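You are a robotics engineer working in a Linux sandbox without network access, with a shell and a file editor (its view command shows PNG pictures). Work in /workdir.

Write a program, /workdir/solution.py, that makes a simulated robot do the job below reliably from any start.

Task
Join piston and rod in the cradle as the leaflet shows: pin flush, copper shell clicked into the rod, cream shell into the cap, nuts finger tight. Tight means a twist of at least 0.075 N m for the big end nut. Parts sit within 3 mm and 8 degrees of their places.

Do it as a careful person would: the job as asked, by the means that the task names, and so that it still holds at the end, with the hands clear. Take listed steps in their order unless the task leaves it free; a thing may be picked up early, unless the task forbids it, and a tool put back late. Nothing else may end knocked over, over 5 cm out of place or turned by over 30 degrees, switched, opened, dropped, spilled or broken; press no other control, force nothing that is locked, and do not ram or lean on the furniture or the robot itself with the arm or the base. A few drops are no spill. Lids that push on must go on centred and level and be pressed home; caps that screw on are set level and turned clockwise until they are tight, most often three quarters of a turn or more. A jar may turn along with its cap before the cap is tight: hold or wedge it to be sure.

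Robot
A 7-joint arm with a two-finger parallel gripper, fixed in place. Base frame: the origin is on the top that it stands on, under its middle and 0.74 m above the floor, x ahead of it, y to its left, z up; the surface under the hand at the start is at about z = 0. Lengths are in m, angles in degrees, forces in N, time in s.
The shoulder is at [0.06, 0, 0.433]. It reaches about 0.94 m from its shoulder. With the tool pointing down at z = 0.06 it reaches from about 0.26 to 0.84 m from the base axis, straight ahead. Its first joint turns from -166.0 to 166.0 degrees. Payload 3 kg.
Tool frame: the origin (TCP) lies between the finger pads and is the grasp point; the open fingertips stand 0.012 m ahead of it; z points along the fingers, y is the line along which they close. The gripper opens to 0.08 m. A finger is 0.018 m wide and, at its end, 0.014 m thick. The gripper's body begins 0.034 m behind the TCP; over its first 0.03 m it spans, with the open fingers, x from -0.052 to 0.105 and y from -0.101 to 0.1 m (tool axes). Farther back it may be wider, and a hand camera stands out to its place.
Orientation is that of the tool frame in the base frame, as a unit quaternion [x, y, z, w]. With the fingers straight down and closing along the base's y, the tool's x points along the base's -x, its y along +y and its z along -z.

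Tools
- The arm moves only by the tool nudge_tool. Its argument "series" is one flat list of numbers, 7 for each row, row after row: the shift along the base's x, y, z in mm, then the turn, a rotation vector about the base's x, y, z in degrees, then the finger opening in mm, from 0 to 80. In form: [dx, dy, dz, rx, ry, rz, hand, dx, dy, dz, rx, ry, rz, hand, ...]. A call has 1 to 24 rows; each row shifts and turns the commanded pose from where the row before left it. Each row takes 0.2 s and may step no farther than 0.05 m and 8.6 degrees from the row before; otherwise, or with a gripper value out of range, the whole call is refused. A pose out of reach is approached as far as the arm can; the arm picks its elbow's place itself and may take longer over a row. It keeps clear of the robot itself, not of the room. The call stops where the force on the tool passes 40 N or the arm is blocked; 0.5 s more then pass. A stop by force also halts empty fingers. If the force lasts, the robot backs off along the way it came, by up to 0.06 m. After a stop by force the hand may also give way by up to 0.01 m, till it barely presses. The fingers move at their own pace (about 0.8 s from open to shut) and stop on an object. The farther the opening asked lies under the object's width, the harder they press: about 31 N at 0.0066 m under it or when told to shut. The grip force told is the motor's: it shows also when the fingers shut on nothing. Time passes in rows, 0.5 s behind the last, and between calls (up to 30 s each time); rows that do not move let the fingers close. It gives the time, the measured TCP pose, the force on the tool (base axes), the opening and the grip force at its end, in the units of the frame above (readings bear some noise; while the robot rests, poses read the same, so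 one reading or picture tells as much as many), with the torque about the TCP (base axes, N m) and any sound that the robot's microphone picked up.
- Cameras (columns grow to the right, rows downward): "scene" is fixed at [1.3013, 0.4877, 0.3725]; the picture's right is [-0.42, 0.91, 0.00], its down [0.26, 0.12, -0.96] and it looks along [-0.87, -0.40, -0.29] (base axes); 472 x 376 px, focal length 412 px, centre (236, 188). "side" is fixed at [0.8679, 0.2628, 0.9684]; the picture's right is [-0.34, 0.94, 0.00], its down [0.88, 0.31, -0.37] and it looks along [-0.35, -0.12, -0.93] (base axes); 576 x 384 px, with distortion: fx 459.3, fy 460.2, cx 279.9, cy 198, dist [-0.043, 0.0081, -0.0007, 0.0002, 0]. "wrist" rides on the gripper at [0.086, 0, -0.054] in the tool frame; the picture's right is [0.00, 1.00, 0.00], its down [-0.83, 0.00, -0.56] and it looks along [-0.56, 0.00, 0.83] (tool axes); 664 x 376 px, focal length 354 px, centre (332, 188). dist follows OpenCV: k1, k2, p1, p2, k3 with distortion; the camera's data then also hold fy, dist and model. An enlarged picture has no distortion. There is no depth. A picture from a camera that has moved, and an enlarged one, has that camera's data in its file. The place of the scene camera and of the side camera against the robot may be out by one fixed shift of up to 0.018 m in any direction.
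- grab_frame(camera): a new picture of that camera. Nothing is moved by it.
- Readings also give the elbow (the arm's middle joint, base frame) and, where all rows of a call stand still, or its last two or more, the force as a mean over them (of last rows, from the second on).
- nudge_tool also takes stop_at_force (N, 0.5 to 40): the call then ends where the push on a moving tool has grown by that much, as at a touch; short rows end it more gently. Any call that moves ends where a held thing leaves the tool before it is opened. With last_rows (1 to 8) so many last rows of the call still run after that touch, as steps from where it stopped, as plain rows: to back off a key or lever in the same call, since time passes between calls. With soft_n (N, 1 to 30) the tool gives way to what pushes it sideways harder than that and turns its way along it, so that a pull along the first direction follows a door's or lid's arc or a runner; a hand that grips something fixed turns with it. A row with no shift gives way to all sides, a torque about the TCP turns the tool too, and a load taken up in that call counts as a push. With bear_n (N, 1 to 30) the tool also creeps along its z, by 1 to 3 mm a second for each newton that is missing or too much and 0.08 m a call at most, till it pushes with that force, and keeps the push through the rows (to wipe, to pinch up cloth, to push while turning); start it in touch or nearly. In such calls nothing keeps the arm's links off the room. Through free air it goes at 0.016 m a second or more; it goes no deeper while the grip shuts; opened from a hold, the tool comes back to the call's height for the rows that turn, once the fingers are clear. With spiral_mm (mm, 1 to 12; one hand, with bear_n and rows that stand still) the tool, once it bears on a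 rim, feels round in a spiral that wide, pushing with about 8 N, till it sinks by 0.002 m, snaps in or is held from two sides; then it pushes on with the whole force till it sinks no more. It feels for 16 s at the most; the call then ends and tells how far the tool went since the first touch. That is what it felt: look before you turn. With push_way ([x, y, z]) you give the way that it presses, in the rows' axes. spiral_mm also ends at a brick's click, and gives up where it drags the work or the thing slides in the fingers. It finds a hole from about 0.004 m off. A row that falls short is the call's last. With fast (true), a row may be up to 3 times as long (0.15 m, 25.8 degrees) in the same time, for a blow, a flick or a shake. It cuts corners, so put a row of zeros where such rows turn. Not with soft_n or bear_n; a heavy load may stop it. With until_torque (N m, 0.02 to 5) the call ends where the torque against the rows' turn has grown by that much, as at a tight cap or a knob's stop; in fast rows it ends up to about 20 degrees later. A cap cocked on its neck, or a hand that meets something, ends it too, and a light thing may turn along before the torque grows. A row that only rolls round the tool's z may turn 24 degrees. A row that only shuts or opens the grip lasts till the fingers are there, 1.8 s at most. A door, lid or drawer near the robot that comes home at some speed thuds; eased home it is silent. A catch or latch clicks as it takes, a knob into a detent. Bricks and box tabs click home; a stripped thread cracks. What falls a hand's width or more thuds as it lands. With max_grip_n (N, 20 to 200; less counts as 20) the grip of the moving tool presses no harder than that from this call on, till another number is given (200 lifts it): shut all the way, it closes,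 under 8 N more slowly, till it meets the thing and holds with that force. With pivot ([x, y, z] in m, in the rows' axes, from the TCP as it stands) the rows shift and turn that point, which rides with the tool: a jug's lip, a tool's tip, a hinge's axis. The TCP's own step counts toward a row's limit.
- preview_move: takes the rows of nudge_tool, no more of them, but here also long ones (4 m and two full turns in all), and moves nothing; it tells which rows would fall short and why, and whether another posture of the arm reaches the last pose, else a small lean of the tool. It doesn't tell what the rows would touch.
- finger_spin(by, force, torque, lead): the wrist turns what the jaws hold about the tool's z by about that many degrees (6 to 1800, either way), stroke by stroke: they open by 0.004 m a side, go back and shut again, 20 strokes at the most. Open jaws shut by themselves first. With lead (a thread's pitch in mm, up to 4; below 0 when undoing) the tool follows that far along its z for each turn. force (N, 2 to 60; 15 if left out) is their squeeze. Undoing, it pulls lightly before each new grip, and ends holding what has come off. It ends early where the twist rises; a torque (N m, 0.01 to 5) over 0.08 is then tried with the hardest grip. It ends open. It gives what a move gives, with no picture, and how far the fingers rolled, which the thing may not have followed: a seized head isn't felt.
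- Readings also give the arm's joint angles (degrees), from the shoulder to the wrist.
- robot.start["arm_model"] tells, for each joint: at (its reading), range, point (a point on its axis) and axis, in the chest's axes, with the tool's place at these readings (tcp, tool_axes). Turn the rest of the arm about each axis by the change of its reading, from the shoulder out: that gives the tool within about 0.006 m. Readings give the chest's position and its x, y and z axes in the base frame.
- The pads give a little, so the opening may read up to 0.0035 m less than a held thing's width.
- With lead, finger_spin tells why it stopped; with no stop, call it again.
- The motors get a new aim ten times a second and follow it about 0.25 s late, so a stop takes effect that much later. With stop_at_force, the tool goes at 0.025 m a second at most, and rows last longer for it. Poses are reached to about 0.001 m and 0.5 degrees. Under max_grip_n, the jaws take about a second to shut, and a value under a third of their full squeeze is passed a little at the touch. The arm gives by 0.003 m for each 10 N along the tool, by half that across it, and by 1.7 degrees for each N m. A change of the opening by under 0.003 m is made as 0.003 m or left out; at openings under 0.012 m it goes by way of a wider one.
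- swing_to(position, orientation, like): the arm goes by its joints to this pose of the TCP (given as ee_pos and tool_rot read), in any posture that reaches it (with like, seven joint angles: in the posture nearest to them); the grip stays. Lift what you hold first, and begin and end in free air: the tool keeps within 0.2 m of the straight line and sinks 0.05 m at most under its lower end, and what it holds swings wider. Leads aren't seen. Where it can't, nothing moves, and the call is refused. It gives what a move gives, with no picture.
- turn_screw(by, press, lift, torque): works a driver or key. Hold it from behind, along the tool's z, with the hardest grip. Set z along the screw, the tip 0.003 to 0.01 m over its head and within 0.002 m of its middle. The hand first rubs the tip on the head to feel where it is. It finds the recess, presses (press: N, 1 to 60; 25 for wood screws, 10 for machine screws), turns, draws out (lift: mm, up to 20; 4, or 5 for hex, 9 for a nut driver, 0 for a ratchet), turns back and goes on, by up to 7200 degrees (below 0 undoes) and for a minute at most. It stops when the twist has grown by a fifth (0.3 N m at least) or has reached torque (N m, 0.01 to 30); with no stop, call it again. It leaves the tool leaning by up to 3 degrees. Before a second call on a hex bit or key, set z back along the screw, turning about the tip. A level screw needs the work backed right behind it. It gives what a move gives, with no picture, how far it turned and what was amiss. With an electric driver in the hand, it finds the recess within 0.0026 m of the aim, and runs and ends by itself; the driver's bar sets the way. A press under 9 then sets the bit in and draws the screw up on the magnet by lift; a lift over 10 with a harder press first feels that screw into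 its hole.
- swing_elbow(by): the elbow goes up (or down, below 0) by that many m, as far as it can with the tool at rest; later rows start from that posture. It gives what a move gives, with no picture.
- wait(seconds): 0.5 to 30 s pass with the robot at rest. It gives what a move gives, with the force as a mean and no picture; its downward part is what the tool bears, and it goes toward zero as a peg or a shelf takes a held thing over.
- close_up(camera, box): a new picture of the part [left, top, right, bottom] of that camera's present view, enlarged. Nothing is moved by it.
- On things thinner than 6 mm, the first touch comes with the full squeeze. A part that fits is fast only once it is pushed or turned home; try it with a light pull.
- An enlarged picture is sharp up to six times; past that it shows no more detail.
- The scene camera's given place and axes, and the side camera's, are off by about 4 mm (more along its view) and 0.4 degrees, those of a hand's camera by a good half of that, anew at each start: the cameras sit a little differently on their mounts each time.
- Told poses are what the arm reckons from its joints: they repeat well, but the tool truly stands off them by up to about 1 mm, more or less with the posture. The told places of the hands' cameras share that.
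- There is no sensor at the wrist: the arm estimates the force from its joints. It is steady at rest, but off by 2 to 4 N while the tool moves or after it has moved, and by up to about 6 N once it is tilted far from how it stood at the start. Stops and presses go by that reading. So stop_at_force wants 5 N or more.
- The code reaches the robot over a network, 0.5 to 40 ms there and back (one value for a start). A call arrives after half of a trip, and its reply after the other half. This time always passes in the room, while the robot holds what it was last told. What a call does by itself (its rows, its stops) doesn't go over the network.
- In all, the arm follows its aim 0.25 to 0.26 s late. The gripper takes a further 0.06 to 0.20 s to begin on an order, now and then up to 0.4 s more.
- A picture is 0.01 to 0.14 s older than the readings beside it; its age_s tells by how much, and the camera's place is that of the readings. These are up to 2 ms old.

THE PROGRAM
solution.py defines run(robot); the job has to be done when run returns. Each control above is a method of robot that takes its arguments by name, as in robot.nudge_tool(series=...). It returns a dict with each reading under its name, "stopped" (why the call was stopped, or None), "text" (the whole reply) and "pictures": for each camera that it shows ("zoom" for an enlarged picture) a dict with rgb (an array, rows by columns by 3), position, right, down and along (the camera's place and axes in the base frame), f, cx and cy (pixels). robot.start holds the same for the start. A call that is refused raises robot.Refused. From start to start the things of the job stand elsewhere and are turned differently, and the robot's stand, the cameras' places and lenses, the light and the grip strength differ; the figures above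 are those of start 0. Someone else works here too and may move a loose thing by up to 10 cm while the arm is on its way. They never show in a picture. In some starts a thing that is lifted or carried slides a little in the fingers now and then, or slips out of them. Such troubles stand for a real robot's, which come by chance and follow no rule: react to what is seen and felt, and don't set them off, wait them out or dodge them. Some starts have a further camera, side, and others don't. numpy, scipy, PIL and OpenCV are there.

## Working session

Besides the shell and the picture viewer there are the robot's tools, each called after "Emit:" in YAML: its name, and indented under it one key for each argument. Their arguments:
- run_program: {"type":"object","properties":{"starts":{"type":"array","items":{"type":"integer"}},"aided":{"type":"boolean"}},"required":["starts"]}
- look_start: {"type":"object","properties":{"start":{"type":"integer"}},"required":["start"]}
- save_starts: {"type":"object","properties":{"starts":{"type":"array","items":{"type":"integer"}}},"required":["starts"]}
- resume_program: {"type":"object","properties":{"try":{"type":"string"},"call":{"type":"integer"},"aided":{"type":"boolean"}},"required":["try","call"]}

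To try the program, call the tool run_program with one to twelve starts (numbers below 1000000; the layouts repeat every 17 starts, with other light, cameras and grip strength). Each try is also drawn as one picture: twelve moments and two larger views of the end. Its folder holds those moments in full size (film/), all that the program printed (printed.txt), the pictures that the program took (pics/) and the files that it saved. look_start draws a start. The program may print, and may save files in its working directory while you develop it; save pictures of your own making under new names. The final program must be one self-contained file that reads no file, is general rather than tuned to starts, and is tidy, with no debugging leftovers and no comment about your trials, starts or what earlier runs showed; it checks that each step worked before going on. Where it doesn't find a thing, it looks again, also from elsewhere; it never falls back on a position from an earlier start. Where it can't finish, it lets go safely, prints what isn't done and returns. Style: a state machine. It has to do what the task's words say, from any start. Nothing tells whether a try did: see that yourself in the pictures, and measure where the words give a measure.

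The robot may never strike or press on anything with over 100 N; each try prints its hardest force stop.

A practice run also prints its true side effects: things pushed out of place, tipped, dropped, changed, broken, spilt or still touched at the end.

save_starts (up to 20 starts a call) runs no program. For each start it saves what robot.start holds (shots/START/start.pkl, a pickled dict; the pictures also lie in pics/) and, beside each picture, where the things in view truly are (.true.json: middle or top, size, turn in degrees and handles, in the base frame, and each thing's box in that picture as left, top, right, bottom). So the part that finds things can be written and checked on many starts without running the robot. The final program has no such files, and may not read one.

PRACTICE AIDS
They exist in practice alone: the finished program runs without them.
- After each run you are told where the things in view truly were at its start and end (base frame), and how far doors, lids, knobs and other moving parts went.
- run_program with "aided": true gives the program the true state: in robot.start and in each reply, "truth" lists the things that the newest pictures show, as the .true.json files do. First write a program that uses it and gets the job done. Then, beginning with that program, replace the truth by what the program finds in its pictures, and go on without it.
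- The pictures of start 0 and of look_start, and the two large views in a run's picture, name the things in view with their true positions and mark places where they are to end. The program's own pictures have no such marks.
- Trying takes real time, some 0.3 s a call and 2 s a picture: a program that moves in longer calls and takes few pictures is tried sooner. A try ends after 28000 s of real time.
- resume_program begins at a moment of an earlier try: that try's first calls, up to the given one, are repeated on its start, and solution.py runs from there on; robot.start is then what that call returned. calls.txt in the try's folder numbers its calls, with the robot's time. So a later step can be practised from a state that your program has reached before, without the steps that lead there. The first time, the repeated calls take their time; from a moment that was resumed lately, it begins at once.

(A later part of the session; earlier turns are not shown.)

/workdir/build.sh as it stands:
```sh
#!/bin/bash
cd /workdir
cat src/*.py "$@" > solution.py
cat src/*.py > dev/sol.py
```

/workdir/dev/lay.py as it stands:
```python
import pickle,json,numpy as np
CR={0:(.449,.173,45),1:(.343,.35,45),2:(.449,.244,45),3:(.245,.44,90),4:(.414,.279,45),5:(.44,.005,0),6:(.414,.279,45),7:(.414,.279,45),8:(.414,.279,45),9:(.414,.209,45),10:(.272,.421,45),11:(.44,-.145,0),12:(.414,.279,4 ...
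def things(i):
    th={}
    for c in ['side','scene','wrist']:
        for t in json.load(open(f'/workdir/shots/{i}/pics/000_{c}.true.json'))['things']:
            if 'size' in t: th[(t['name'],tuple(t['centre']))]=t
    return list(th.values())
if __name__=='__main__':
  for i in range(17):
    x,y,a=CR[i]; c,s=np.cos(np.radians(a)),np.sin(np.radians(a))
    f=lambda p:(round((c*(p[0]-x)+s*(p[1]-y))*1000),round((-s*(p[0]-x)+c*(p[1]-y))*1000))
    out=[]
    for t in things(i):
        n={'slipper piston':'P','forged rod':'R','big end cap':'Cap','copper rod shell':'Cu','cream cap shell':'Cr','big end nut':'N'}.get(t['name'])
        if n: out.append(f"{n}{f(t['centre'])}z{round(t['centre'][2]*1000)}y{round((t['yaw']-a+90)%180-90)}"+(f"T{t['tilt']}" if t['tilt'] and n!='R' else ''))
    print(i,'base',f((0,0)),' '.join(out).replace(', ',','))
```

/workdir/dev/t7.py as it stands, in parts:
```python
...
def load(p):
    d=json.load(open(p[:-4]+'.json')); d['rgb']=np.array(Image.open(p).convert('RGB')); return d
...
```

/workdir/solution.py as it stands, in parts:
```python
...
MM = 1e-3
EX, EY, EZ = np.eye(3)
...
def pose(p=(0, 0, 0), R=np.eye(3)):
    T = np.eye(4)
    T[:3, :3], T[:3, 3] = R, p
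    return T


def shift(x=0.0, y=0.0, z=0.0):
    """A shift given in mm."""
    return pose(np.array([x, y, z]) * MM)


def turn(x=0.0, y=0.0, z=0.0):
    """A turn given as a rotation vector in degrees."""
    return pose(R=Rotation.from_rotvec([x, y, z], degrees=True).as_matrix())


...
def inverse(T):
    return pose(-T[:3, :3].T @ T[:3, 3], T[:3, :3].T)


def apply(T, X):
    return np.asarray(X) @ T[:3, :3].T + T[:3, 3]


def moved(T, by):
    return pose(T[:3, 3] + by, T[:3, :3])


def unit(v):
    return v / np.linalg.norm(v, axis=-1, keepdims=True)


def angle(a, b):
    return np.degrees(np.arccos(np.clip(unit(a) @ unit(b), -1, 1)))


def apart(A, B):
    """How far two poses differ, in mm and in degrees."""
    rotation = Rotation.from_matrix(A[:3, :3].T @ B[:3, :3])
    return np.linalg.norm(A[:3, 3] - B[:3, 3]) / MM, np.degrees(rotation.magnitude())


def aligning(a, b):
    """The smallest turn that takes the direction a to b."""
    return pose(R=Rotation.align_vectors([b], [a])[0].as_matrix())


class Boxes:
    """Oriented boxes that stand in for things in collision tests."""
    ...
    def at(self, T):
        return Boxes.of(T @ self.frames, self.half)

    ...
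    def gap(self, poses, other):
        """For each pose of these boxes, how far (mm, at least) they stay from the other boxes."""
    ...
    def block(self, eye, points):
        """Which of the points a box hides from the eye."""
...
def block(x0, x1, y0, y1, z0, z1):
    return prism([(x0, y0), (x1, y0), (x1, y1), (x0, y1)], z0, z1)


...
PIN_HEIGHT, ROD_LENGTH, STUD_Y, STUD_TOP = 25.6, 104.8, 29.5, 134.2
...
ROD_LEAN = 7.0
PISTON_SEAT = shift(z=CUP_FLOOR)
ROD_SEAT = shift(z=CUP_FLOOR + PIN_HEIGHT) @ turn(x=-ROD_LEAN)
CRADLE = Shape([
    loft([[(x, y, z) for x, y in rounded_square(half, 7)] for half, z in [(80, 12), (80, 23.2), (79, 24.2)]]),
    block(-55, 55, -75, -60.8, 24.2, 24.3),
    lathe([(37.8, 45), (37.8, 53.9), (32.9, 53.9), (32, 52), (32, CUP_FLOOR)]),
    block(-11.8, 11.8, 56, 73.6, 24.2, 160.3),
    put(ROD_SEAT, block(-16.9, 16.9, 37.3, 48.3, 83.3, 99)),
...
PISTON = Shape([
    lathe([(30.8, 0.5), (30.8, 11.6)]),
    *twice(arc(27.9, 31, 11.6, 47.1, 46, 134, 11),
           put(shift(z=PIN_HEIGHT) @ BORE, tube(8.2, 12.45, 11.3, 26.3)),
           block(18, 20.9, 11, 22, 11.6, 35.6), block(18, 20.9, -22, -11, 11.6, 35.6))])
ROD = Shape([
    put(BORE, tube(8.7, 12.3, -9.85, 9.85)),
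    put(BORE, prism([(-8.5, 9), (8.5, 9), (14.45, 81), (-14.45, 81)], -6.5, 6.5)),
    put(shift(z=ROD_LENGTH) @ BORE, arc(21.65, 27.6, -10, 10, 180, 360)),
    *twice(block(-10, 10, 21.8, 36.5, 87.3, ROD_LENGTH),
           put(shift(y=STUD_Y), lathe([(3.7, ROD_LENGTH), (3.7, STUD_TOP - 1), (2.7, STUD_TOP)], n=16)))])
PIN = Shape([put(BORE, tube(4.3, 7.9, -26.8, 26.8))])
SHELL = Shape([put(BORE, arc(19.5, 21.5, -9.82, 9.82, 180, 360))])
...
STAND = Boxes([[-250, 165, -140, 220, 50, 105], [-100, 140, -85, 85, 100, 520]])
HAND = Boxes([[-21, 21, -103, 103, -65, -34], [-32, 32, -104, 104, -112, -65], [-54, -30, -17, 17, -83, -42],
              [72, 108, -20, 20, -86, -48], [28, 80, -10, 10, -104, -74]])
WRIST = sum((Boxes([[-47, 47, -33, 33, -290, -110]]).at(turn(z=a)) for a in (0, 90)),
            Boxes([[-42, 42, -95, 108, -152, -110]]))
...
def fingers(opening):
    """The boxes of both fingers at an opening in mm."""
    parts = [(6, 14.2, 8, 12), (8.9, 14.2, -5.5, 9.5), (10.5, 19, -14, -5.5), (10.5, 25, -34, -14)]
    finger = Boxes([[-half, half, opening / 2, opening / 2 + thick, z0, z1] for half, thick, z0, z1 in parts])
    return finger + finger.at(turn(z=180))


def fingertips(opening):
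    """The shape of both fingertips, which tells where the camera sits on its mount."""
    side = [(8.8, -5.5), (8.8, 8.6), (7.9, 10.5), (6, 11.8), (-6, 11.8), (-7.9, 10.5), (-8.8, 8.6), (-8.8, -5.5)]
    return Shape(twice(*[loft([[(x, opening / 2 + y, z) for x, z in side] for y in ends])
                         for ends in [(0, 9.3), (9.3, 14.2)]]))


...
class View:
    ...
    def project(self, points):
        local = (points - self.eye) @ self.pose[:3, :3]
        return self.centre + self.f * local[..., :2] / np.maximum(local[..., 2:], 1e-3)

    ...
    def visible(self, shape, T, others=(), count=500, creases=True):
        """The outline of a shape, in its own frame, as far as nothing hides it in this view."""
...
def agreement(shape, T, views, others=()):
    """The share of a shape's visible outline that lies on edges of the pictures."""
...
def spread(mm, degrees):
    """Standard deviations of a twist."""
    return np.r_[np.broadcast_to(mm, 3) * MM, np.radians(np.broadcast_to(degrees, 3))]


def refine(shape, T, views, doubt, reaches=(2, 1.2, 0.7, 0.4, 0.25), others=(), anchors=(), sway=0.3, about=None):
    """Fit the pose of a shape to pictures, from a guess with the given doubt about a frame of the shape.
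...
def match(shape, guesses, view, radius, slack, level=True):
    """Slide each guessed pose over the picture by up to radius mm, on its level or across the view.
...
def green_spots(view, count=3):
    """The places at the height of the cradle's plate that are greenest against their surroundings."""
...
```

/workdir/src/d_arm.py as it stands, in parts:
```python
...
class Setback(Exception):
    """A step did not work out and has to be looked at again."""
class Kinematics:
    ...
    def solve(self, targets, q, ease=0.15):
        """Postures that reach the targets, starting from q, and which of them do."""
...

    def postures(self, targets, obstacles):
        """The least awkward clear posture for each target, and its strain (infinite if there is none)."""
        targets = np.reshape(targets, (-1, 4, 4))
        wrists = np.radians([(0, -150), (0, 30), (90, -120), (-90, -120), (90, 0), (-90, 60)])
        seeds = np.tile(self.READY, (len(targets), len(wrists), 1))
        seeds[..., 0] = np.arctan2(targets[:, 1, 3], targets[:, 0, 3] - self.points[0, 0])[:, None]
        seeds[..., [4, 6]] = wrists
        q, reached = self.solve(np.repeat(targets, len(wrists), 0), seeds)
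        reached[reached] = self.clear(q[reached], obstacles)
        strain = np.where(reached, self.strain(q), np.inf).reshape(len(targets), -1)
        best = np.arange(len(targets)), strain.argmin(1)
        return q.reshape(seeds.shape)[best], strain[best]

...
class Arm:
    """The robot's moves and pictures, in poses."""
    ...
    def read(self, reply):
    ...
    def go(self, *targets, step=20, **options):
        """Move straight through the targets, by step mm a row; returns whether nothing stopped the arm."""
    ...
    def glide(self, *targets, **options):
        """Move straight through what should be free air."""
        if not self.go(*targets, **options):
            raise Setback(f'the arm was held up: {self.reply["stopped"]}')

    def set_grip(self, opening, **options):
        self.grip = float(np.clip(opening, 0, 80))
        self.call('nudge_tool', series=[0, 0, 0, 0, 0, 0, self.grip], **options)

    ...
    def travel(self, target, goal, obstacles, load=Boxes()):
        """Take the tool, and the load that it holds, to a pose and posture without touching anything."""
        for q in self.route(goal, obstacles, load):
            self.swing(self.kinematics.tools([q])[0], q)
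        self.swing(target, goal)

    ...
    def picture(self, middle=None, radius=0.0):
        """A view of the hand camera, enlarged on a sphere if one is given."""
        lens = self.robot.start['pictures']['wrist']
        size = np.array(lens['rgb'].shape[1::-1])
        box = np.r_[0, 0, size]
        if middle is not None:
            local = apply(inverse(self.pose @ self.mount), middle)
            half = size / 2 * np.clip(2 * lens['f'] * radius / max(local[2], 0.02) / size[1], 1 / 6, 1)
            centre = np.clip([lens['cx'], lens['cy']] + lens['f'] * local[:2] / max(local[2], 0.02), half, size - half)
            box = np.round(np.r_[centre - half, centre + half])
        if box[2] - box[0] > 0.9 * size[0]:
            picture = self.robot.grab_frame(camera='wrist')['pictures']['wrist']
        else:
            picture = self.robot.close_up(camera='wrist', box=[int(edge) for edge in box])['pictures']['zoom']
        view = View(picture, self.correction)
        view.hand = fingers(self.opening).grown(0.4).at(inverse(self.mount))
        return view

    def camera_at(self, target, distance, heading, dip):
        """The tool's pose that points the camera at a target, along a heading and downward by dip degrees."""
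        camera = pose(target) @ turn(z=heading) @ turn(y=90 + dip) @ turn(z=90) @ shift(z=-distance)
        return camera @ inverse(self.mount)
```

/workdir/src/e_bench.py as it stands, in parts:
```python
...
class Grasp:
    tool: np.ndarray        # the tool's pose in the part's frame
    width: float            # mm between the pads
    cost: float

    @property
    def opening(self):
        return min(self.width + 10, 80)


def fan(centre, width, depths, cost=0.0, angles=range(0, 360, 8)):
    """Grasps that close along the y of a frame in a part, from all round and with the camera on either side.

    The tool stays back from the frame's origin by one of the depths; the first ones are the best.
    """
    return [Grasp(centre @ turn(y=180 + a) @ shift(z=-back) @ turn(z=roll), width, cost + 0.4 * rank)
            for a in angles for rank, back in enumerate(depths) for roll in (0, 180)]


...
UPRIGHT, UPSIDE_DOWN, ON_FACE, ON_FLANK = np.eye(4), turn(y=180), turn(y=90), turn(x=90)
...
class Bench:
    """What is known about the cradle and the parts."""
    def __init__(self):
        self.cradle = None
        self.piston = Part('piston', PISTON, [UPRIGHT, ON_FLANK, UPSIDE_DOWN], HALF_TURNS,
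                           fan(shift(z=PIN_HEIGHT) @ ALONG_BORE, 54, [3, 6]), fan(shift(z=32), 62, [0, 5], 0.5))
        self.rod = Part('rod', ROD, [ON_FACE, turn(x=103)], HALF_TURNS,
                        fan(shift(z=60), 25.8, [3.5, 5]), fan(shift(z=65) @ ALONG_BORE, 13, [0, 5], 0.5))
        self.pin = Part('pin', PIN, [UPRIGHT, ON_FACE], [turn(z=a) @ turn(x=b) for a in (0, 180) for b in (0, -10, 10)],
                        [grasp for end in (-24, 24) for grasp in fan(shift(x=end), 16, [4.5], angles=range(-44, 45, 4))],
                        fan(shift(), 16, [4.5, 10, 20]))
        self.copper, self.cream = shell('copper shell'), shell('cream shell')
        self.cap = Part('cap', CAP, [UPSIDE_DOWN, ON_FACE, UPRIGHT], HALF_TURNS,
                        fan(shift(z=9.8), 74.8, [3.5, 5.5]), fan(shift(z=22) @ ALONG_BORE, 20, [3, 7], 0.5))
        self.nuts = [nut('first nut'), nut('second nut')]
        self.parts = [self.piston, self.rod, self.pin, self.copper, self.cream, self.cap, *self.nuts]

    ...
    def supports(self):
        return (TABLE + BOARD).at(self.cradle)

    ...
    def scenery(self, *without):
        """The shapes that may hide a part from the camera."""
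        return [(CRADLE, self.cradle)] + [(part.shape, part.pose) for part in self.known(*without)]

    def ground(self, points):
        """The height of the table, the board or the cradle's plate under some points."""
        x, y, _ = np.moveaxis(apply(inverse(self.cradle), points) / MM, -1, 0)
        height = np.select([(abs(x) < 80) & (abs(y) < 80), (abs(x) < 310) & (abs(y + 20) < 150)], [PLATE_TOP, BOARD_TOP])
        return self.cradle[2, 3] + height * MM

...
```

```bash
cd /workdir; python3 - <<'E'
s=open('src/d_arm.py').read()
s=s.replace('''        if not self.go(*targets, **options):
            raise Setback(f'the arm was held up: {self.reply["stopped"]}')
''','''        arrived = self.go(*targets, **options)
        if not self.reply['stopped'] and apart(self.pose, targets[-1])[0] > 0.9:
            self.aim = self.pose
            arrived = self.go(targets[-1], **options)
        if not arrived:
            raise Setback(f'the arm was held up: {self.reply["stopped"]}')
''')
s=s.replace('''    @property
    def mount(self):''','''    def travel_to_best(self, targets, costs, obstacles, opening=None):
        """Go to the cheapest of some poses that the arm can reach; returns its index."""
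        targets, costs = np.array(targets), np.array(costs, float)
        costs[(HAND + WRIST + fingers(self.opening)).gap(targets, obstacles) < 12] = np.inf
        short = np.argsort(costs)[:min(np.isfinite(costs).sum(), 90)]
        if len(short):
            q, strain = self.kinematics.postures(targets[short], obstacles)
            total = costs[short] + strain + 0.25 * np.abs((q - self.q) * [1, 1, 1, 1, 1, 1, 0.5]).sum(1)
            for k in np.argsort(total)[:min(np.isfinite(total).sum(), 3)]:
                try:
                    self.travel(targets[short[k]], q[k], obstacles)
                    return short[k]
                except Setback:
                    if self.reply['stopped']:
                        raise
        raise Setback('the arm cannot get to a place to look from')

    @property
    def mount(self):''').replace(", obstacles, opening=None):",", obstacles):")
s=s.replace('''        view.hand = fingers(self.opening)''','''        view.tool = self.pose
        view.hand = fingers(self.opening)''')
open('src/d_arm.py','w').write(s)
s=open('src/e_bench.py').read()
s=s.replace("angles=range(0, 360, 8)):","angles=range(0, 360, 4)):")
s=s.replace("25.8, [3.5, 5])","25.8, [5])").replace("74.8, [3.5, 5.5])","74.8, [5, 7])")
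s=s.replace("16, [4.5], angles","16, [6], angles").replace("16, [4.5, 10, 20]","16, [6, 12, 20]")
open('src/e_bench.py','w').write(s)
E
cat > src/f_sight.py <<'E'


# ------------------------------------------------------------------------------------- sight

class Lost(Setback):
    """A part is not where it was thought to be."""


class Sight:
    """Finds and measures things with the hand camera."""

    def __init__(self, arm, bench):
        self.arm, self.bench = arm, bench

    def heading(self, T):
        return np.degrees(np.arctan2(T[1, 0], T[0, 0]))

    def find_cradle(self):
        """Look down from high up, bearing by bearing, until the cradle shows."""
        arm = self.arm
        unknown = STAND + Boxes([[-1000, 1000, -1000, 1000, -100, 290]])
        arm.glide(moved(arm.pose, EZ * max(0.38 - arm.pose[2, 3], 0)), step=40)
        ahead = np.degrees(np.arctan2(arm.pose[1, 3], arm.pose[0, 3]))
        for reach, bearing in product((0.5, 0.68), sorted(range(-80, 121, 40), key=lambda b: abs(b - ahead))):
            target = apply(turn(z=bearing), reach * EX)
            arm.travel_to_best([arm.camera_at(target, 520, bearing, dip) for dip in (75, 85)], [0, 0], unknown)
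            view = arm.picture()
            for spot in green_spots(view):
                score, T = match(CRADLE, [pose(spot) @ turn(z=a) for a in range(0, 360, 4)], view, 70, 3)[0]
                if score > 0.5:
                    view = arm.picture(apply(T, CRADLE.middle), 0.14)
                    T = match(CRADLE, [T @ turn(z=a) for a in range(-6, 7)], view, 20, 1.5)[0][1]
                    T = refine(CRADLE, T, [view], spread([5, 5, 3], [0.3, 0.3, 2]), (2, 1.5, 1, 0.7))
                    if agreement(CRADLE, T, [view]) > 0.6:
                        self.bench.cradle = pose(T[:3, 3] * [1, 1, 0]) @ turn(z=self.heading(T))
                        return
        raise Setback('the cradle is nowhere to be seen')

    def calibrate(self):
        """Measure the cradle from several sides, and with it how the camera sits on the hand."""
        arm, bench = self.arm, self.bench
        target, views = apply(bench.cradle, [0, 0.01, 0.05]), []
        obstacles = bench.obstacles() + Boxes([[-500, 500, -250, 150, 0, 90]]).at(bench.cradle)
        ways = list(product((230, 280), range(0, 360, 20), (45, 60, 75)))
        for k in range(4):
            tools = [arm.camera_at(target, *way) for way in ways]
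            costs = [way[0] / 100 + sum(4 * np.exp(-apart(T, view.tool)[1] / 40) for view in views)
                     for way, T in zip(ways, tools)]
            arm.travel_to_best(tools, costs, obstacles)
            views.append(arm.picture(target, 0.11))
        arm.set_grip(30)
        tips = arm.picture(apply(arm.pose, [0.005, 0, 0.003]), 0.02), fingertips(arm.opening)
        arm.set_grip(80)
        arm.correction, bench.cradle = calibrate(bench.cradle, views, *tips)
        if agreement(CRADLE, bench.cradle, views) < 0.65 or agreement(tips[1], np.eye(4), tips[:1]) < 0.35:
            arm.correction = np.eye(4)
            raise Setback('the pictures of the cradle do not agree')

    def look(self, middle, radius, ways, costs, earlier=()):
        """A picture of a sphere from one of the ways (distance, heading, dip), unlike the earlier views."""
        tools = [self.arm.camera_at(middle, *way) for way in ways]
        eyes = (tools @ self.arm.mount)[:, :3, 3]
        for view in earlier:
            costs = costs + 6 * np.exp(-(angle(eyes - middle, view.eye - middle) / 40) ** 2)
        self.arm.travel_to_best(tools, costs, self.bench.obstacles())
        return self.arm.picture(middle, radius)

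    def look_at(self, part, earlier=()):
        """A picture of a loose part from where least hides it."""
        near = max(135, 2.3 * part.shape.radius / MM + 30)
        ways = list(product((near, near + 50, near + 120), range(0, 360, 20), (40, 56, 72)))
        things, points = self.bench.obstacles(part), apply(part.pose, part.shape.corners[::7]) + EZ * 2 * MM
        eyes = [(self.arm.camera_at(part.middle, *way) @ self.arm.mount)[:3, 3] for way in ways]
        costs = np.array([8 * things.block(eye, points).mean() + way[0] / 60 + abs(way[2] - 52) / 50
                          for way, eye in zip(ways, eyes)])
        return self.look(part.middle, part.shape.radius * 1.1 + 0.012, ways, costs, earlier)

    def fit(self, part, views, doubt=spread(2, 4), reaches=(1.5, 1, 0.7, 0.4, 0.25), hosts=(), **options):
        """Refine a part's pose in some views, with its hosts as anchors; returns how well the pictures agree."""
        others = self.bench.scenery(part, *hosts)
        anchors = [(host.shape, host.pose) for host in hosts]
        part.pose = refine(part.shape, part.pose, views, doubt, reaches, others, anchors, **options)
        return agreement(part.shape, part.pose, views, others + anchors)

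    def measure(self, part):
        """Measure a loose part from two sides; returns the views."""
        views = [self.look_at(part)]
        about = pose(part.middle)
        guesses = [about @ turn(z=a) @ inverse(about) @ part.pose for a in range(-30, 31, 3)]
        part.pose = match(part.shape, guesses, views[0], 12, 0.8)[0][1]
        if self.fit(part, views, spread(1, 4), (2, 1.5, 1, 0.7, 0.4)) < 0.5:
            raise Lost(f'the {part.name} is not where it was')
        views.append(self.look_at(part, views))
        if self.fit(part, views, reaches=(2, 1.5, 1, 0.7, 0.4, 0.25)) < 0.55:
            raise Lost(f'the {part.name} does not lie as it seemed to')
        part.pose = self.bench.settled(part)
        return views
E
cat >> src/e_bench.py <<'E'

    def settled(self, part):
        """The part's pose without what a picture cannot tell: a round part's roll and a flat one's slight tilt."""
        T, up = part.pose, part.pose[2, :3]
        if part.shape is PIN:
            return T @ turn(x=np.degrees(np.arctan2(-up[1], up[2])))
        if part.shape is SHELL and abs(up[0]) < 0.1:
            rests = [unit(up * [0, 1, 1])]
        else:
            rests = [(rest @ twin)[2, :3] for rest in part.rests for twin in part.twins]
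        nearest = min(rests, key=lambda rest: angle(rest, up))
        if angle(nearest, up) > 3:
            return T
        about = pose(part.shape.middle)
        return T @ about @ aligning(nearest, up) @ inverse(about)
E
cat > src/g_hand.py <<'E'


# ---------------------------------------------------------------------------------- handling

@dataclass
class Plan:
    grasp: Grasp
    pick_posture: np.ndarray
    path: list                  # poses of the part, from free air to where it is let go
    place_posture: np.ndarray


class Hand:
    """Picks parts up, carries them and lets them go."""
    STANDOFF = shift(z=-42)

    def __init__(self, arm, bench, sight):
        self.arm, self.bench, self.sight = arm, bench, sight
        self.part = None
        self.hold = None        # the held part's pose in the tool's frame

    def room(self, tools, opening, touched, without=()):
        """The room (mm) that the hand has at each pose; the fingers may meet the touched parts and graze the ground."""
        bench, tools = self.bench, np.reshape(tools, (-1, 4, 4))
        room = (HAND + WRIST).gap(tools, bench.obstacles(*without)) - 2
        free = room > 0
        tips = fingers(opening)
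        room[free] = np.minimum(room[free], 2 * tips.gap(tools[free], bench.things(*touched, *without)) - 2)
        room[free] = np.where(tips.gap(shift(z=3) @ tools[free], bench.supports()) > 1.5, room[free], 0)
        return room

    def costs(self, paths, openings, touched, without=()):
        """What it costs to take the tool along each path, and the posture at each path's beginning."""
        paths, openings = np.array(paths), np.array(openings)
        room, costs, postures = np.full(len(paths), 30.0), np.full(len(paths), np.inf), np.zeros((len(paths), 7))
        for stage, opening in product(range(paths.shape[1])[::-1], set(openings)):
            live = (room > 0) & (openings == opening)
            room[live] = np.minimum(room[live], self.room(paths[live, stage], opening, touched, without))
        live = room > 0
        if live.any():
            arm, obstacles = self.arm.kinematics, self.bench.obstacles(*without)
            q, strain = arm.postures(paths[live, -1], obstacles)
            for stage in range(paths.shape[1] - 1)[::-1]:
                q, reached = arm.solve(paths[live, stage], q, ease=0.02)
                strain = np.where(reached, np.maximum(strain, arm.strain(q)), np.inf)
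            costs[live], postures[live] = strain + 3 * np.exp(-room[live] / 4), q
        return costs, postures

    def plan(self, part, options, hosts=()):
        """The cheapest of the options (grasp, path of the part, cost) that the arm can carry out, if any."""
        grasps = list({id(grasp): grasp for grasp, _, _ in options}.values())
        if not grasps:
            return None
        paths = [[part.pose @ grasp.tool @ shift(z=-back) for back in (42, 20, 0)] for grasp in grasps]
        picks = dict(zip(map(id, grasps), zip(*self.costs(paths, [grasp.opening for grasp in grasps], [part]))))
        options = sorted(((cost + grasp.cost + picks[id(grasp)][0], grasp, path) for grasp, path, cost in options),
                         key=lambda option: option[0])
        options = [option for option in options if np.isfinite(option[0])]
        for first in range(0, len(options), 150):
            batch = options[first:first + 150]
            costs, postures = self.costs([np.array(path) @ grasp.tool for _, grasp, path in batch],
                                         [grasp.opening for _, grasp, _ in batch], hosts, [part])
            costs += [cost + 0.05 * np.abs(picks[id(grasp)][1] - q).sum() for (cost, grasp, _), q in zip(batch, postures)]
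            if np.isfinite(costs.min()):
                _, grasp, path = batch[costs.argmin()]
                return Plan(grasp, picks[id(grasp)][1], path, postures[costs.argmin()])
        return None

    def pick(self, part, plan, views):
        """Take a part by the plan's grasp, after a last look that it is still there, and lift it."""
        arm, grasp = self.arm, plan.grasp
        arm.travel(part.pose @ grasp.tool @ self.STANDOFF, plan.pick_posture, self.bench.obstacles())
        view, before = arm.picture(part.middle, part.shape.radius + 0.01), part.pose
        self.sight.fit(part, views + [view], spread(1, 1), (1, 0.7, 0.4, 0.25), sway=0.5)
        if agreement(part.shape, part.pose, [view], self.bench.scenery(part)) < 0.45:
            part.pose = before
            raise Lost(f'the {part.name} has been moved')
        part.pose = moved(before, part.middle - apply(before, part.shape.middle))
        offset = arm.pose[:3, 3] - (view.pose @ inverse(arm.mount))[:3, 3]
        tool = moved(part.pose @ grasp.tool, offset)
        arm.set_grip(grasp.opening)
        arm.glide(tool @ shift(z=-28))
        if not arm.go(tool, stop_at_force=9) and apart(arm.pose, tool)[0] > 2:
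            raise Setback(f'the fingers met something on their way to the {part.name}')
        arm.set_grip(0)
        self.part, self.width, self.hold = part, grasp.width, inverse(arm.pose) @ moved(part.pose, offset)
        self.hold[1, 3] = inverse(grasp.tool)[1, 3]
        self.feel()
        self.move(moved(part.pose, EZ * 0.012), moved(part.pose, EZ * 0.03 - tool[:3, 2] * 0.012))

    def feel(self):
        """Make sure that the fingers still hold the part, and keep track of where it is."""
        part = self.part
        if not -5 < self.arm.opening - self.width < 2.5:
            self.part = None
            raise Lost(f'the fingers do not hold the {part.name}')
        part.pose = self.arm.pose @ self.hold

    def move(self, *path, **options):
        """Take the held part straight through free air."""
        try:
            self.arm.glide(*[T @ inverse(self.hold) for T in path], **options)
        finally:
            self.feel()

    def push(self, *path, **options):
        """Take the held part along a path on which it may meet something; returns the mm left to its end."""
        self.arm.go(*[T @ inverse(self.hold) for T in path], **options)
        self.feel()
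        return apart(self.part.pose, path[-1])[0]

    def carry(self, plan):
        part = self.part
        try:
            self.arm.travel(plan.path[0] @ plan.grasp.tool, plan.place_posture,
                            self.bench.obstacles(part), part.shape.boxes.at(self.hold))
        finally:
            self.feel()

    def aim(self, middle, radius, hosts=()):
        """Measure how the part sits in the fingers, in one picture with the things that it is to meet."""
        arm, part = self.arm, self.part
        view = arm.picture(middle, radius)
        grip = inverse(self.hold)
        score = self.sight.fit(part, [view], spread([1.5, 0.4, 1.5], [0.5, 3, 0.5]), hosts=hosts, about=grip, sway=0.5)
        if score < 0.4:
            raise Setback(f'the {part.name} has shifted in the fingers')
        self.hold = inverse(arm.pose) @ part.pose

    def release(self, gap=8):
        self.arm.set_grip(self.width + gap)
        self.part = None

    def withdraw(self, distance=40):
        self.arm.glide(self.arm.aim @ shift(z=-distance))
E
cat > src/h_steps.py <<'E'


# ------------------------------------------------------------------------------------- steps

def tilt_of(tool):
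    """How far the fingers lean from straight down; below zero where the camera is then under the hand."""
    return np.copysign(angle(tool[:3, 2], -EZ), tool[2, 0])


class Step:
    """One step of the leaflet: where a part belongs, how it gets there and how that is checked."""
    approach = ()               # the part's poses on its way in, relative to its seat

    def __init__(self, job, part, hosts=()):
        self.arm, self.bench, self.sight, self.hand = job.arm, job.bench, job.sight, job.hand
        self.part, self.hosts = part, hosts

    def seats(self):
        raise NotImplementedError

    def suits(self, tool):
        """What it costs to hold the part with this pose of the tool in the seat's frame; None if it won't do."""
        return 0

    def plan(self):
        options = [(grasp, [seat @ stage @ twin for stage in self.approach], cost)
                   for twin, grasp in product(self.part.twins, self.part.grasps)
                   if (cost := self.suits(twin @ grasp.tool)) is not None for seat in self.seats()]
        return self.hand.plan(self.part, options, self.hosts)

    def inspect(self, seat, middle, radius, ways, doubt, count=2):
        """Measure the fitted part; returns its shift (mm) and turn (degrees) from the seat, along the seat's axes."""
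        part, views = self.part, []
        part.pose = seat
        ways = [(distance, heading + self.sight.heading(self.bench.cradle), dip) for distance, heading, dip in ways]
        for _ in range(count):
            views.append(self.sight.look(middle, radius, ways, np.array(ways)[:, 0] / 60, views))
        if self.sight.fit(part, views, doubt, (2, 1.5, 1, 0.7, 0.4, 0.25), self.hosts, sway=0.5) < 0.45:
            raise Lost(f'the {part.name} is not in its place')
        error = inverse(seat) @ part.pose
        return error[:3, 3] / MM, Rotation.from_matrix(error[:3, :3]).as_rotvec(degrees=True)


class SeatPiston(Step):
    approach = shift(y=-35, z=30), shift(z=13), shift()

    def seats(self):
        return [self.bench.cradle @ PISTON_SEAT]

    def suits(self, tool):
        return abs(tilt_of(tool) + 24) / 20 if tool[1, 2] > 0.1 and tilt_of(tool) > -50 else None

    def fit(self, plan):
        hand, (_, hover, seat) = self.hand, plan.path
        hand.move(hover)
        hand.aim(apply(seat, [0, 0, 0.02]), 0.055)
        hand.move(hover @ shift(z=-2))
        left = hand.push(seat @ shift(z=-1), stop_at_force=6)
        print('left', left)
        hand.release()
        hand.withdraw()

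    def check(self):
        seat = self.seats()[0]
        ways = list(product((160, 210), range(-20, 201, 20), (45, 60)))
        off, turned = self.inspect(seat, apply(seat, PISTON.middle), 0.055, ways, spread(1.5, [2, 2, 4]))
        print('piston', off, turned)


class StandRod(Step):
    approach = turn(x=ROD_LEAN) @ shift(y=-12, z=50) @ turn(x=3), turn(x=ROD_LEAN) @ shift(z=29) @ turn(x=3), \
        turn(x=ROD_LEAN + 3), shift()

    def seats(self):
        piston = self.bench.piston.pose
        middle = apply(piston, EZ * PIN_HEIGHT * MM)
        return [pose(middle, (self.bench.cradle @ ROD_SEAT)[:3, :3])]

    def suits(self, tool):
        return abs(abs(tilt_of(tool)) - 72) / 15 + 2 * (tilt_of(tool) < 0) if 55 < abs(tilt_of(tool)) < 95 else None

    def fit(self, plan):
        hand, (_, hover, upright, seat) = self.hand, plan.path
        hand.move(hover)
        hand.aim(apply(hover, [0, 0, 0.08]), 0.1, self.hosts)
        hand.move(moved(hover, -EZ * 2 * MM))
        print('left', hand.push(upright, stop_at_force=6))
        lean = [pose(upright[:3, 3], (self.seats()[0] @ turn(x=a) @ inverse(self.seats()[0]) @ seat)[:3, :3])
                for a in (8, 6, 4, 2, 0.7)]
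        print('left', hand.push(*lean, stop_at_force=8))
        hand.release()
        hand.withdraw()

    def check(self):
        seat = self.seats()[0]
        ways = list(product((210, 260), [*range(-40, 61, 20), *range(120, 221, 20)], (20, 35)))
        off, turned = self.inspect(seat, apply(seat, ROD.middle), 0.09, ways, spread(1.5, 2))
        print('rod', off, turned)
E
cat > dev/harness.py <<'E'


# ======================= dev harness
import pickle, time, os, sys, traceback
from PIL import Image
np.set_printoptions(precision=2, suppress=True, linewidth=200)
BASE_CALLS = 0
class Proxy:
    def __init__(self, robot, n):
        self._r, self.n, self.start, self.Refused = robot, n, robot.start, robot.Refused
        self.truth = {}
    def __getattr__(self, name):
        def f(**a):
            self.n += 1
            t = time.time()
            r = getattr(self._r, name)(**a)
            if name not in ('close_up', 'grab_frame'):
                ser = np.reshape(a['series'], (-1, 7)) if 'series' in a else None
                opts = {k: v for k, v in a.items() if k not in ('series', 'position', 'orientation', 'like')}
                std = ('clock', 'ee_pos', 'tool_rot', 'force', 'wrist_torque', 'opening', 'grasp_force', 'joint', 'elbow', 'chest', 'truth')
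                extra = [l for l in r['text'].splitlines() if not l.startswith(std)]
                if VERBOSE or extra or r['stopped']:
                    print(f' #{self.n} {name}', '' if ser is None else f'{ser[:, :6].sum(0)} g{ser[-1, 6]:.0f}', opts or '',
                      np.array(r['ee_pos']) * 1000, 'F', r['force'], 'T', r['wrist_torque'], f"o{r['opening']*1000:.1f}/{r['grasp_force']}",
                      np.round(r['joint angles']).astype(int).tolist() if name == 'swing_to' else '', r['stopped'] or '', extra or '')
            return r
        return f
VERBOSE = True
def draw(view, things):
    im = view.rgb.copy()
    for k, (shape, T) in enumerate(things):
        pts, _ = view.visible(shape, T, things[:k] + things[k + 1:], count=500)
        for x, y in view.project(apply(T, pts)):
            im[int(round(y)), int(round(x))] = (255, 0, 255) if k else (0, 255, 0)
    return im
_picture = Arm.picture
def picture(self, *a, **k):
    v = _picture(self, *a, **k); v.n = self.robot.n; return v
Arm.picture = picture
_fit = Sight.fit
def fit(self, part, views, *a, **k):
    before = part.pose; eyes = [v.eye.copy() for v in views]
    s = _fit(self, part, views, *a, **k)
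    d = inverse(before) @ part.pose
    print(f'  fit {part.name} {[v.n for v in views]} {s:.2f} moved', (apply(d, part.shape.middle) - part.shape.middle) / MM, Rotation.from_matrix(d[:3, :3]).as_rotvec(degrees=True), 'sway', (views[-1].eye - eyes[-1]) / MM)
    for v in views:
        Image.fromarray(draw(v, [(part.shape, part.pose)] + self.bench.scenery(part))).save(f'ov_{v.n:04d}.png')
    return s
Sight.fit = fit
def save(job):
    a = job.arm
    pickle.dump(dict(start={k: v for k, v in a.robot.start.items() if k != 'truth'}, corr=a.correction, aim=a.aim, grip=a.grip, cradle=job.bench.cradle,
        parts=[(p.pose, p.fitted) for p in job.bench.parts]), open(f'state_{a.robot.n}.pkl', 'wb'))
    print('== saved', a.robot.n, 't', a.reply['clock'], 'real', round(time.time() - T0), 'cpu', round(time.process_time()))
T0 = time.time()
def begin(robot, cls, path=None):
    if not path:
        return cls(Proxy(robot, 0))
    st = pickle.load(open('/workdir/runs/' + path, 'rb'))
    p = Proxy(robot, int(path.split('_')[-1][:-4])); now = p.start; p.start = st['start']
    job = cls(p); job.arm.read(now); job.arm.correction, job.arm.aim, job.arm.grip, job.bench.cradle = st['corr'], st['aim'], st['grip'], st['cradle']
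    for part, (T, f) in zip(job.bench.parts, st['parts']): part.pose, part.fitted = T, f
    return job
def from_truth(job, things):
    b = job.bench; nuts = list(b.nuts)
    names = {'slipper piston': b.piston, 'forged rod': b.rod, 'big end cap': b.cap, 'copper rod shell': b.copper, 'cream cap shell': b.cream, 'bright piston pin': b.pin}
    h = job.sight.heading(b.cradle)
    for t in things:
        p = nuts.pop() if t['name'] == 'big end nut' else names.get(t['name'])
        if not p: continue
        R = turn(z=t['yaw']) @ p.rests[0]
        if p is b.rod: R = turn(z=h + (t['yaw'] - h - 83 + 90) % 180 - 90) @ ON_FACE
        if p is b.pin: R = turn(z=h)
        p.pose = pose(t['centre']) @ R @ pose(-p.shape.middle)
class Dev:
    def __init__(self, robot):
        self.arm, self.bench = Arm(robot), Bench()
        self.sight = Sight(self.arm, self.bench)
        self.hand = Hand(self.arm, self.bench, self.sight)
def do(job, step):
    views = job.sight.measure(step.part)
    t = time.time(); plan = step.plan()
    print('plan', round(time.time() - t, 1), plan and (tilt_of(step.part.pose @ plan.grasp.tool), tilt_of(plan.path[-1] @ plan.grasp.tool), np.degrees(plan.pick_posture).round(), np.degrees(plan.place_posture).round()))
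    job.hand.pick(step.part, plan, views)
    job.hand.carry(plan)
    step.fit(plan)
    step.check()
    step.part.fitted = True
    save(job)
E
cat > dev/r1.py <<'E'
def run(robot):
    job = begin(robot, Dev)
    try:
        job.sight.find_cradle(); print(job.bench.cradle)
        job.sight.calibrate(); print(job.bench.cradle, job.arm.correction[:3, 3] / MM, Rotation.from_matrix(job.arm.correction[:3, :3]).as_rotvec(degrees=True))
        sys.path.insert(0, '/workdir/dev'); import lay
        from_truth(job, lay.things(4)); save(job)
        b = job.bench
        do(job, SeatPiston(job, b.piston))
        do(job, StandRod(job, b.rod, [b.piston]))
    except Exception:
        print(traceback.format_exc())
E
./build.sh dev/harness.py dev/r1.py; cat > dev/t11.py <<'E'
import sys; sys.path.insert(0,'/workdir')
from solution import *
import lay
for i in range(17):
    class R: start=pickle.load(open(f'/workdir/shots/{i}/start.pkl','rb')); Refused=Exception
    job=Dev(R); b=job.bench; x,y,a=lay.CR[i]; b.cradle=pose([x,y,0])@turn(z=a); from_truth(job,lay.things(i))
    for step in (SeatPiston(job,b.piston),StandRod(job,b.rod,[b.piston])):
        t=time.time(); plan=step.plan()
        print(i,step.part.name,round(time.time()-t,1), plan and (round(tilt_of(step.part.pose @ plan.grasp.tool)), round(tilt_of(plan.path[-1] @ plan.grasp.tool)), np.degrees(plan.pick_posture).round(), np.degrees(plan.place_posture).round()))
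        step.part.pose=step.seats()[0]
E
cd dev; python3 t11.py
```

```text
0 piston 0.4 (-24, -24, array([  32.,   25.,  -19.,  157.,  110.,   31., -175.]), array([  17.,   28.,   -2.,  135.,   39.,   36., -155.]))
0 rod 0.3 (-14, 76, array([ -35.,   31.,   21.,  149.,  -70.,   24., -170.]), array([ 30.,  52.,  -1.,  90., -15., 113., -13.]))
1 piston 0.3 (-24, -24, array([  45.,   29.,   18.,  145.,  -16.,   33., -164.]), array([  51.,   28.,   -7.,  137.,   63.,   31., -149.]))
1 rod 0.3 (-14, 76, array([  -9.,   31.,   25.,  157.,  -71.,   21., -137.]), array([ 47.,  56.,   0.,  80.,   3., 119.,  -1.]))
2 piston 0.4 (-24, -24, array([  61.,   25.,  -23.,  158.,  136.,   31., -165.]), array([  27.,   30.,   -3.,  131.,   43.,   36., -150.]))
2 rod 0.3 (-14, 76, array([ -24.,   31.,   22.,  149.,  -63.,   24., -164.]), array([ 35.,  58.,  -0.,  77., -10., 120., -11.]))
3 piston 0.3 (-24, -24, array([  96.,   28.,  -27.,  153.,  140.,   29., -154.]), array([  60.,   33.,   -1.,  125.,   34.,   40., -150.]))
3 rod 0.3 (-14, 76, array([  11.,   34.,   24.,  142.,  -61.,   29., -176.]), array([ 74.,  60.,  -1.,  73., -17., 121., -17.]))
4 piston 0.3 (-28, -28, array([  30.,   23.,   -4.,  160.,   76.,   29., -187.]), array([  31.,   30.,   -3.,  133.,   50.,   38., -152.]))
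4 rod 0.3 (-14, 76, array([ -19.,   30.,   22.,  153.,  -67.,   22., -156.]), array([ 39.,  57.,  -0.,  79.,  -6., 120.,  -7.]))
5 piston 0.4 (-24, -24, array([   8.,   23.,   10.,  161.,  -86.,   27., -169.]), array([   1.,   24.,   -7.,  146.,   66.,   29., -159.]))
5 rod 0.2 (-6, 84, array([ 19.,  32., -19., 160., 115.,  11.,  68.]), array([ -1.,  52.,   0.,  94.,  -1., 118.,  -3.]))
6 piston 0.4 (-28, -28, array([  11.,   53.,   17.,   92.,  -18.,   66., -175.]), array([  31.,   30.,   -3.,  133.,   50.,   38., -152.]))
6 rod 0.3 (-14, 76, array([ -20.,   31.,   22.,  153.,  -65.,   22., -154.]), array([ 39.,  57.,  -0.,  79.,  -6., 120.,  -7.]))
7 piston 0.3 (-28, -28, array([  59.,   25.,  -19.,  158.,  116.,   36., -176.]), array([  31.,   30.,   -3.,  133.,   50.,   38., -152.]))
7 rod 0.3 (-14, 76, array([ -19.,   30.,   22.,  153.,  -67.,   22., -157.]), array([ 39.,  57.,  -0.,  79.,  -6., 120.,  -7.]))
8 piston 0.3 (-28, -28, array([  30.,   23.,   -4.,  160.,   76.,   29., -187.]), array([  31.,   30.,   -3.,  133.,   50.,   38., -152.]))
8 rod 0.3 (-14, 76, array([ -18.,   30.,   22.,  153.,  -67.,   22., -157.]), array([ 39.,  57.,  -0.,  79.,  -6., 120.,  -7.]))
9 piston 0.4 (-24, -24, array([  36.,   35.,  -25.,  138.,  131.,   23., -137.]), array([  26.,   27.,   -3.,  139.,   47.,   33., -156.]))
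9 rod 0.3 (-14, 76, array([ -35.,   30.,   23.,  154.,  -66.,   22., -152.]), array([ 34.,  50.,  -0.,  93., -10., 113., -10.]))
10 piston 0.0 None
10 rod 0.1 None
11 piston 0.2 (44, 44, array([-48.,  30.,  -6., 151.,  39.,  46.,  -4.]), array([-36.,  34.,  -1., 128.,  42.,  57.,  17.]))
11 rod 0.3 (-14, 76, array([ -81.,   30.,   20.,  152.,  -74.,   23., -168.]), array([-14.,  49.,  -0.,  95., -14., 111., -12.]))
12 piston 0.3 (-20, -20, array([123.,  50., -48., 159., 147.,  33., -87.]), array([  39.,   29.,   -6.,  135.,   50.,   30., -149.]))
12 rod 0.3 (-14, 76, array([ -19.,   30.,   22.,  153.,  -67.,   22., -157.]), array([ 39.,  57.,  -0.,  79.,  -6., 120.,  -7.]))
13 piston 0.4 (-24, -24, array([  23.,   29.,   10.,  142.,   16.,   31., -162.]), array([  48.,   39.,    1.,  112.,   24.,   47., -150.]))
13 rod 0.3 (-2, 88, array([ 74.,  42., -31., 134.,  63.,  22.,  83.]), array([ 27.,  35.,  10., 138., 125.,  79.,   5.]))
14 piston 0.3 (-28, -28, array([  48.,   26.,   -7.,  151.,   81.,   31., -174.]), array([  39.,   29.,   -4.,  135.,   57.,   36., -152.]))
14 rod 0.3 (-14, 76, array([ -14.,   30.,   23.,  155.,  -69.,   21., -147.]), array([ 43.,  56.,   0.,  80.,  -1., 120.,  -4.]))
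15 piston 0.4 (-24, -24, array([  59.,   29.,  -18.,  147.,  124.,   26., -156.]), array([  62.,   24.,   -9.,  144.,   76.,   28., -154.]))
15 rod 0.0 None
16 piston 0.2 (40, 40, array([ 43.,  28.,  -5., 154.,  64.,  41.,  -3.]), array([ 32.,  28.,  -4., 139.,  62.,  47.,  17.]))
16 rod 0.3 (-14, 76, array([ -21.,   30.,   22.,  160.,  -82.,   20., -137.]), array([ 43.,  48.,   0.,  96.,  -1., 112.,  -4.]))
```

Emit:
run_program:
  starts: [4]
  aided: true

```text
start 4: the program ran to its end; ended at 30 s after 23 calls; force stops 0; side effects: none; picture: runs/010_start4/film.png
truly, at the start (base frame, m): slipper piston middle [0.262, 0.134, 0.036], turned 45.0 degrees; forged rod middle [0.344, 0.068, 0.022], turned -52.0 degrees; bright piston pin middle [0.569, 0.449, 0.02], turned -42.0 degrees; big end cap middle [0.445, 0.419, 0.027], turned -160.0 degrees; copper rod shell middle [0.591, 0.276, 0.023], turned -63.0 degrees; cream cap shell middle [0.465, 0.108, 0.023], turned 58.0 degrees; big end nut middle [0.57, 0.155, 0.007], turned 156.0 degrees; big end nut middle [0.515, 0.418, 0.019], turned -18.0 degrees; piston cradle middle [0.414, 0.279, 0.089], turned 45.0 degrees; piston job board middle [0.428, 0.265, 0.012], turned 45.0 degrees
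truly, at the end (base frame, m): slipper piston middle [0.262, 0.134, 0.036], turned 45.0 degrees; forged rod middle [0.344, 0.068, 0.022], turned -52.0 degrees; bright piston pin middle [0.569, 0.449, 0.02], turned -42.0 degrees; big end cap middle [0.445, 0.419, 0.027], turned -160.0 degrees; copper rod shell middle [0.591, 0.276, 0.023], turned -63.0 degrees; cream cap shell middle [0.465, 0.108, 0.023], turned 58.0 degrees; big end nut middle [0.57, 0.155, 0.007], turned 156.0 degrees; big end nut middle [0.515, 0.418, 0.019], turned -18.0 degrees; piston cradle middle [0.414, 0.279, 0.089], turned 45.0 degrees; piston job board middle [0.428, 0.265, 0.012], turned 45.0 degrees; piston leaflet middle [0.227, 0.453, 0.133], turned 46.0 degrees
1 [27, 20, 6, 129, 6, 41, -152]  
 #10 swing_to   [442.2 289.  199.6] F [0.8, 0.5, -0.1] T [-0.02, 0.01, 0.0] o80.1/0.2 [32, 16, 3, 135, 20, 38, -53]  
 #11 swing_to   [410.8 285.1 199.5] F [-0.2, 0.1, -0.1] T [-0.13, -0.08, -0.04] o80.1/0.1 [38, 13, -2, 141, 34, 36, 46]  
 #12 swing_to   [411.5 285.5 192.2] F [-0.9, 0.4, 0.4] T [-0.15, -0.13, 0.12] o80.1/0.1 [38, 14, -2, 141, 35, 35, 46]  
 #14 swing_to   [411.4 285.3 250.1] F [-0.9, 0.8, -0.1] T [-0.17, -0.3, -0.14] o80.1/0.0 [38, 5, -3, 142, 29, 42, 52]  
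 #15 swing_to   [406.7 291.  249.9] F [0.6, -0.3, -0.4] T [-0.07, 0.02, 0.05] o80.1/0.1 [39, 5, 5, 142, -30, 42, -52]  
 #16 swing_to   [406.9 291.  191.5] F [0.6, -0.5, 0.7] T [-0.04, 0.11, 0.01] o80.1/0.1 [39, 14, 4, 141, -36, 35, -45]  
 #18 nudge_tool [0. 0. 0. 0. 0. 0.] g30  [406.8 290.9 191.7] F [0.8, -0.5, 0.7] T [-0.05, 0.12, 0.01] o29.9/0.1   ['mean force: [0.65, -0.58, 0.68]']
 #20 nudge_tool [0. 0. 0. 0. 0. 0.] g80  [406.9 291.  191.8] F [-0.6, 0.5, 0.2] T [-0.27, -0.11, 0.02] o80.1/0.0   ['mean force: [-0.24, 0.23, 0.24]']
[[ 0.71 -0.71  0.    0.41]
 [ 0.71  0.71 -0.    0.28]
 [ 0.    0.    1.    0.  ]
 [ 0.    0.    0.    1.  ]] [-0.83 -2.25  3.12] [0.08 0.   0.01]
== saved 20 t 26.0 real 20 cpu 3
 #21 swing_to   [406.6 291.3 250.1] F [-0.4, 0.5, -1.2] T [-0.16, -0.03, 0.01] o80.1/0.1 [38, 5, 6, 142, -30, 42, -52]  
 #22 swing_to   [256.1 160.2  91.6] F [1.0, 0.3, 0.1] T [-0.05, 0.11, -0.06] o80.1/0.0 [20, 21, 12, 162, -79, 20, 10]  
  fit piston [23] 0.83 moved [ 0.05 -0.38  0.18] [0.19 0.13 0.03] sway [-0.03  0.02 -0.02]
Traceback (most recent call last):
  File "solution.py", line 1314, in run
    do(job, SeatPiston(job, b.piston))
    ~~^^^^^^^^^^^^^^^^^^^^^^^^^^^^^^^^
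  File "solution.py", line 1297, in do
    views = job.sight.measure(step.part)
  File "solution.py", line 979, in measure
    views.append(self.look_at(part, views))
                 ~~~~~~~~~~~~^^^^^^^^^^^^^
  File "solution.py", line 962, in look_at
    return self.look(part.middle, part.shape.radius * 1.1 + 0.012, ways, costs, earlier)
           ~~~~~~~~~^^^^^^^^^^^^^^^^^^^^^^^^^^^^^^^^^^^^^^^^^^^^^^^^^^^^^^^^^^^^^^^^^^^^
  File "solution.py", line 951, in look
    self.arm.travel_to_best(tools, costs, self.bench.obstacles())
    ~~~~~~~~~~~~~~~~~~~~~~~^^^^^^^^^^^^^^^^^^^^^^^^^^^^^^^^^^^^^^
  File "solution.py", line 726, in travel_to_best
    raise Setback('the arm cannot get to a place to look from')
<run_path>.Setback: the arm cannot get to a place to look from
```

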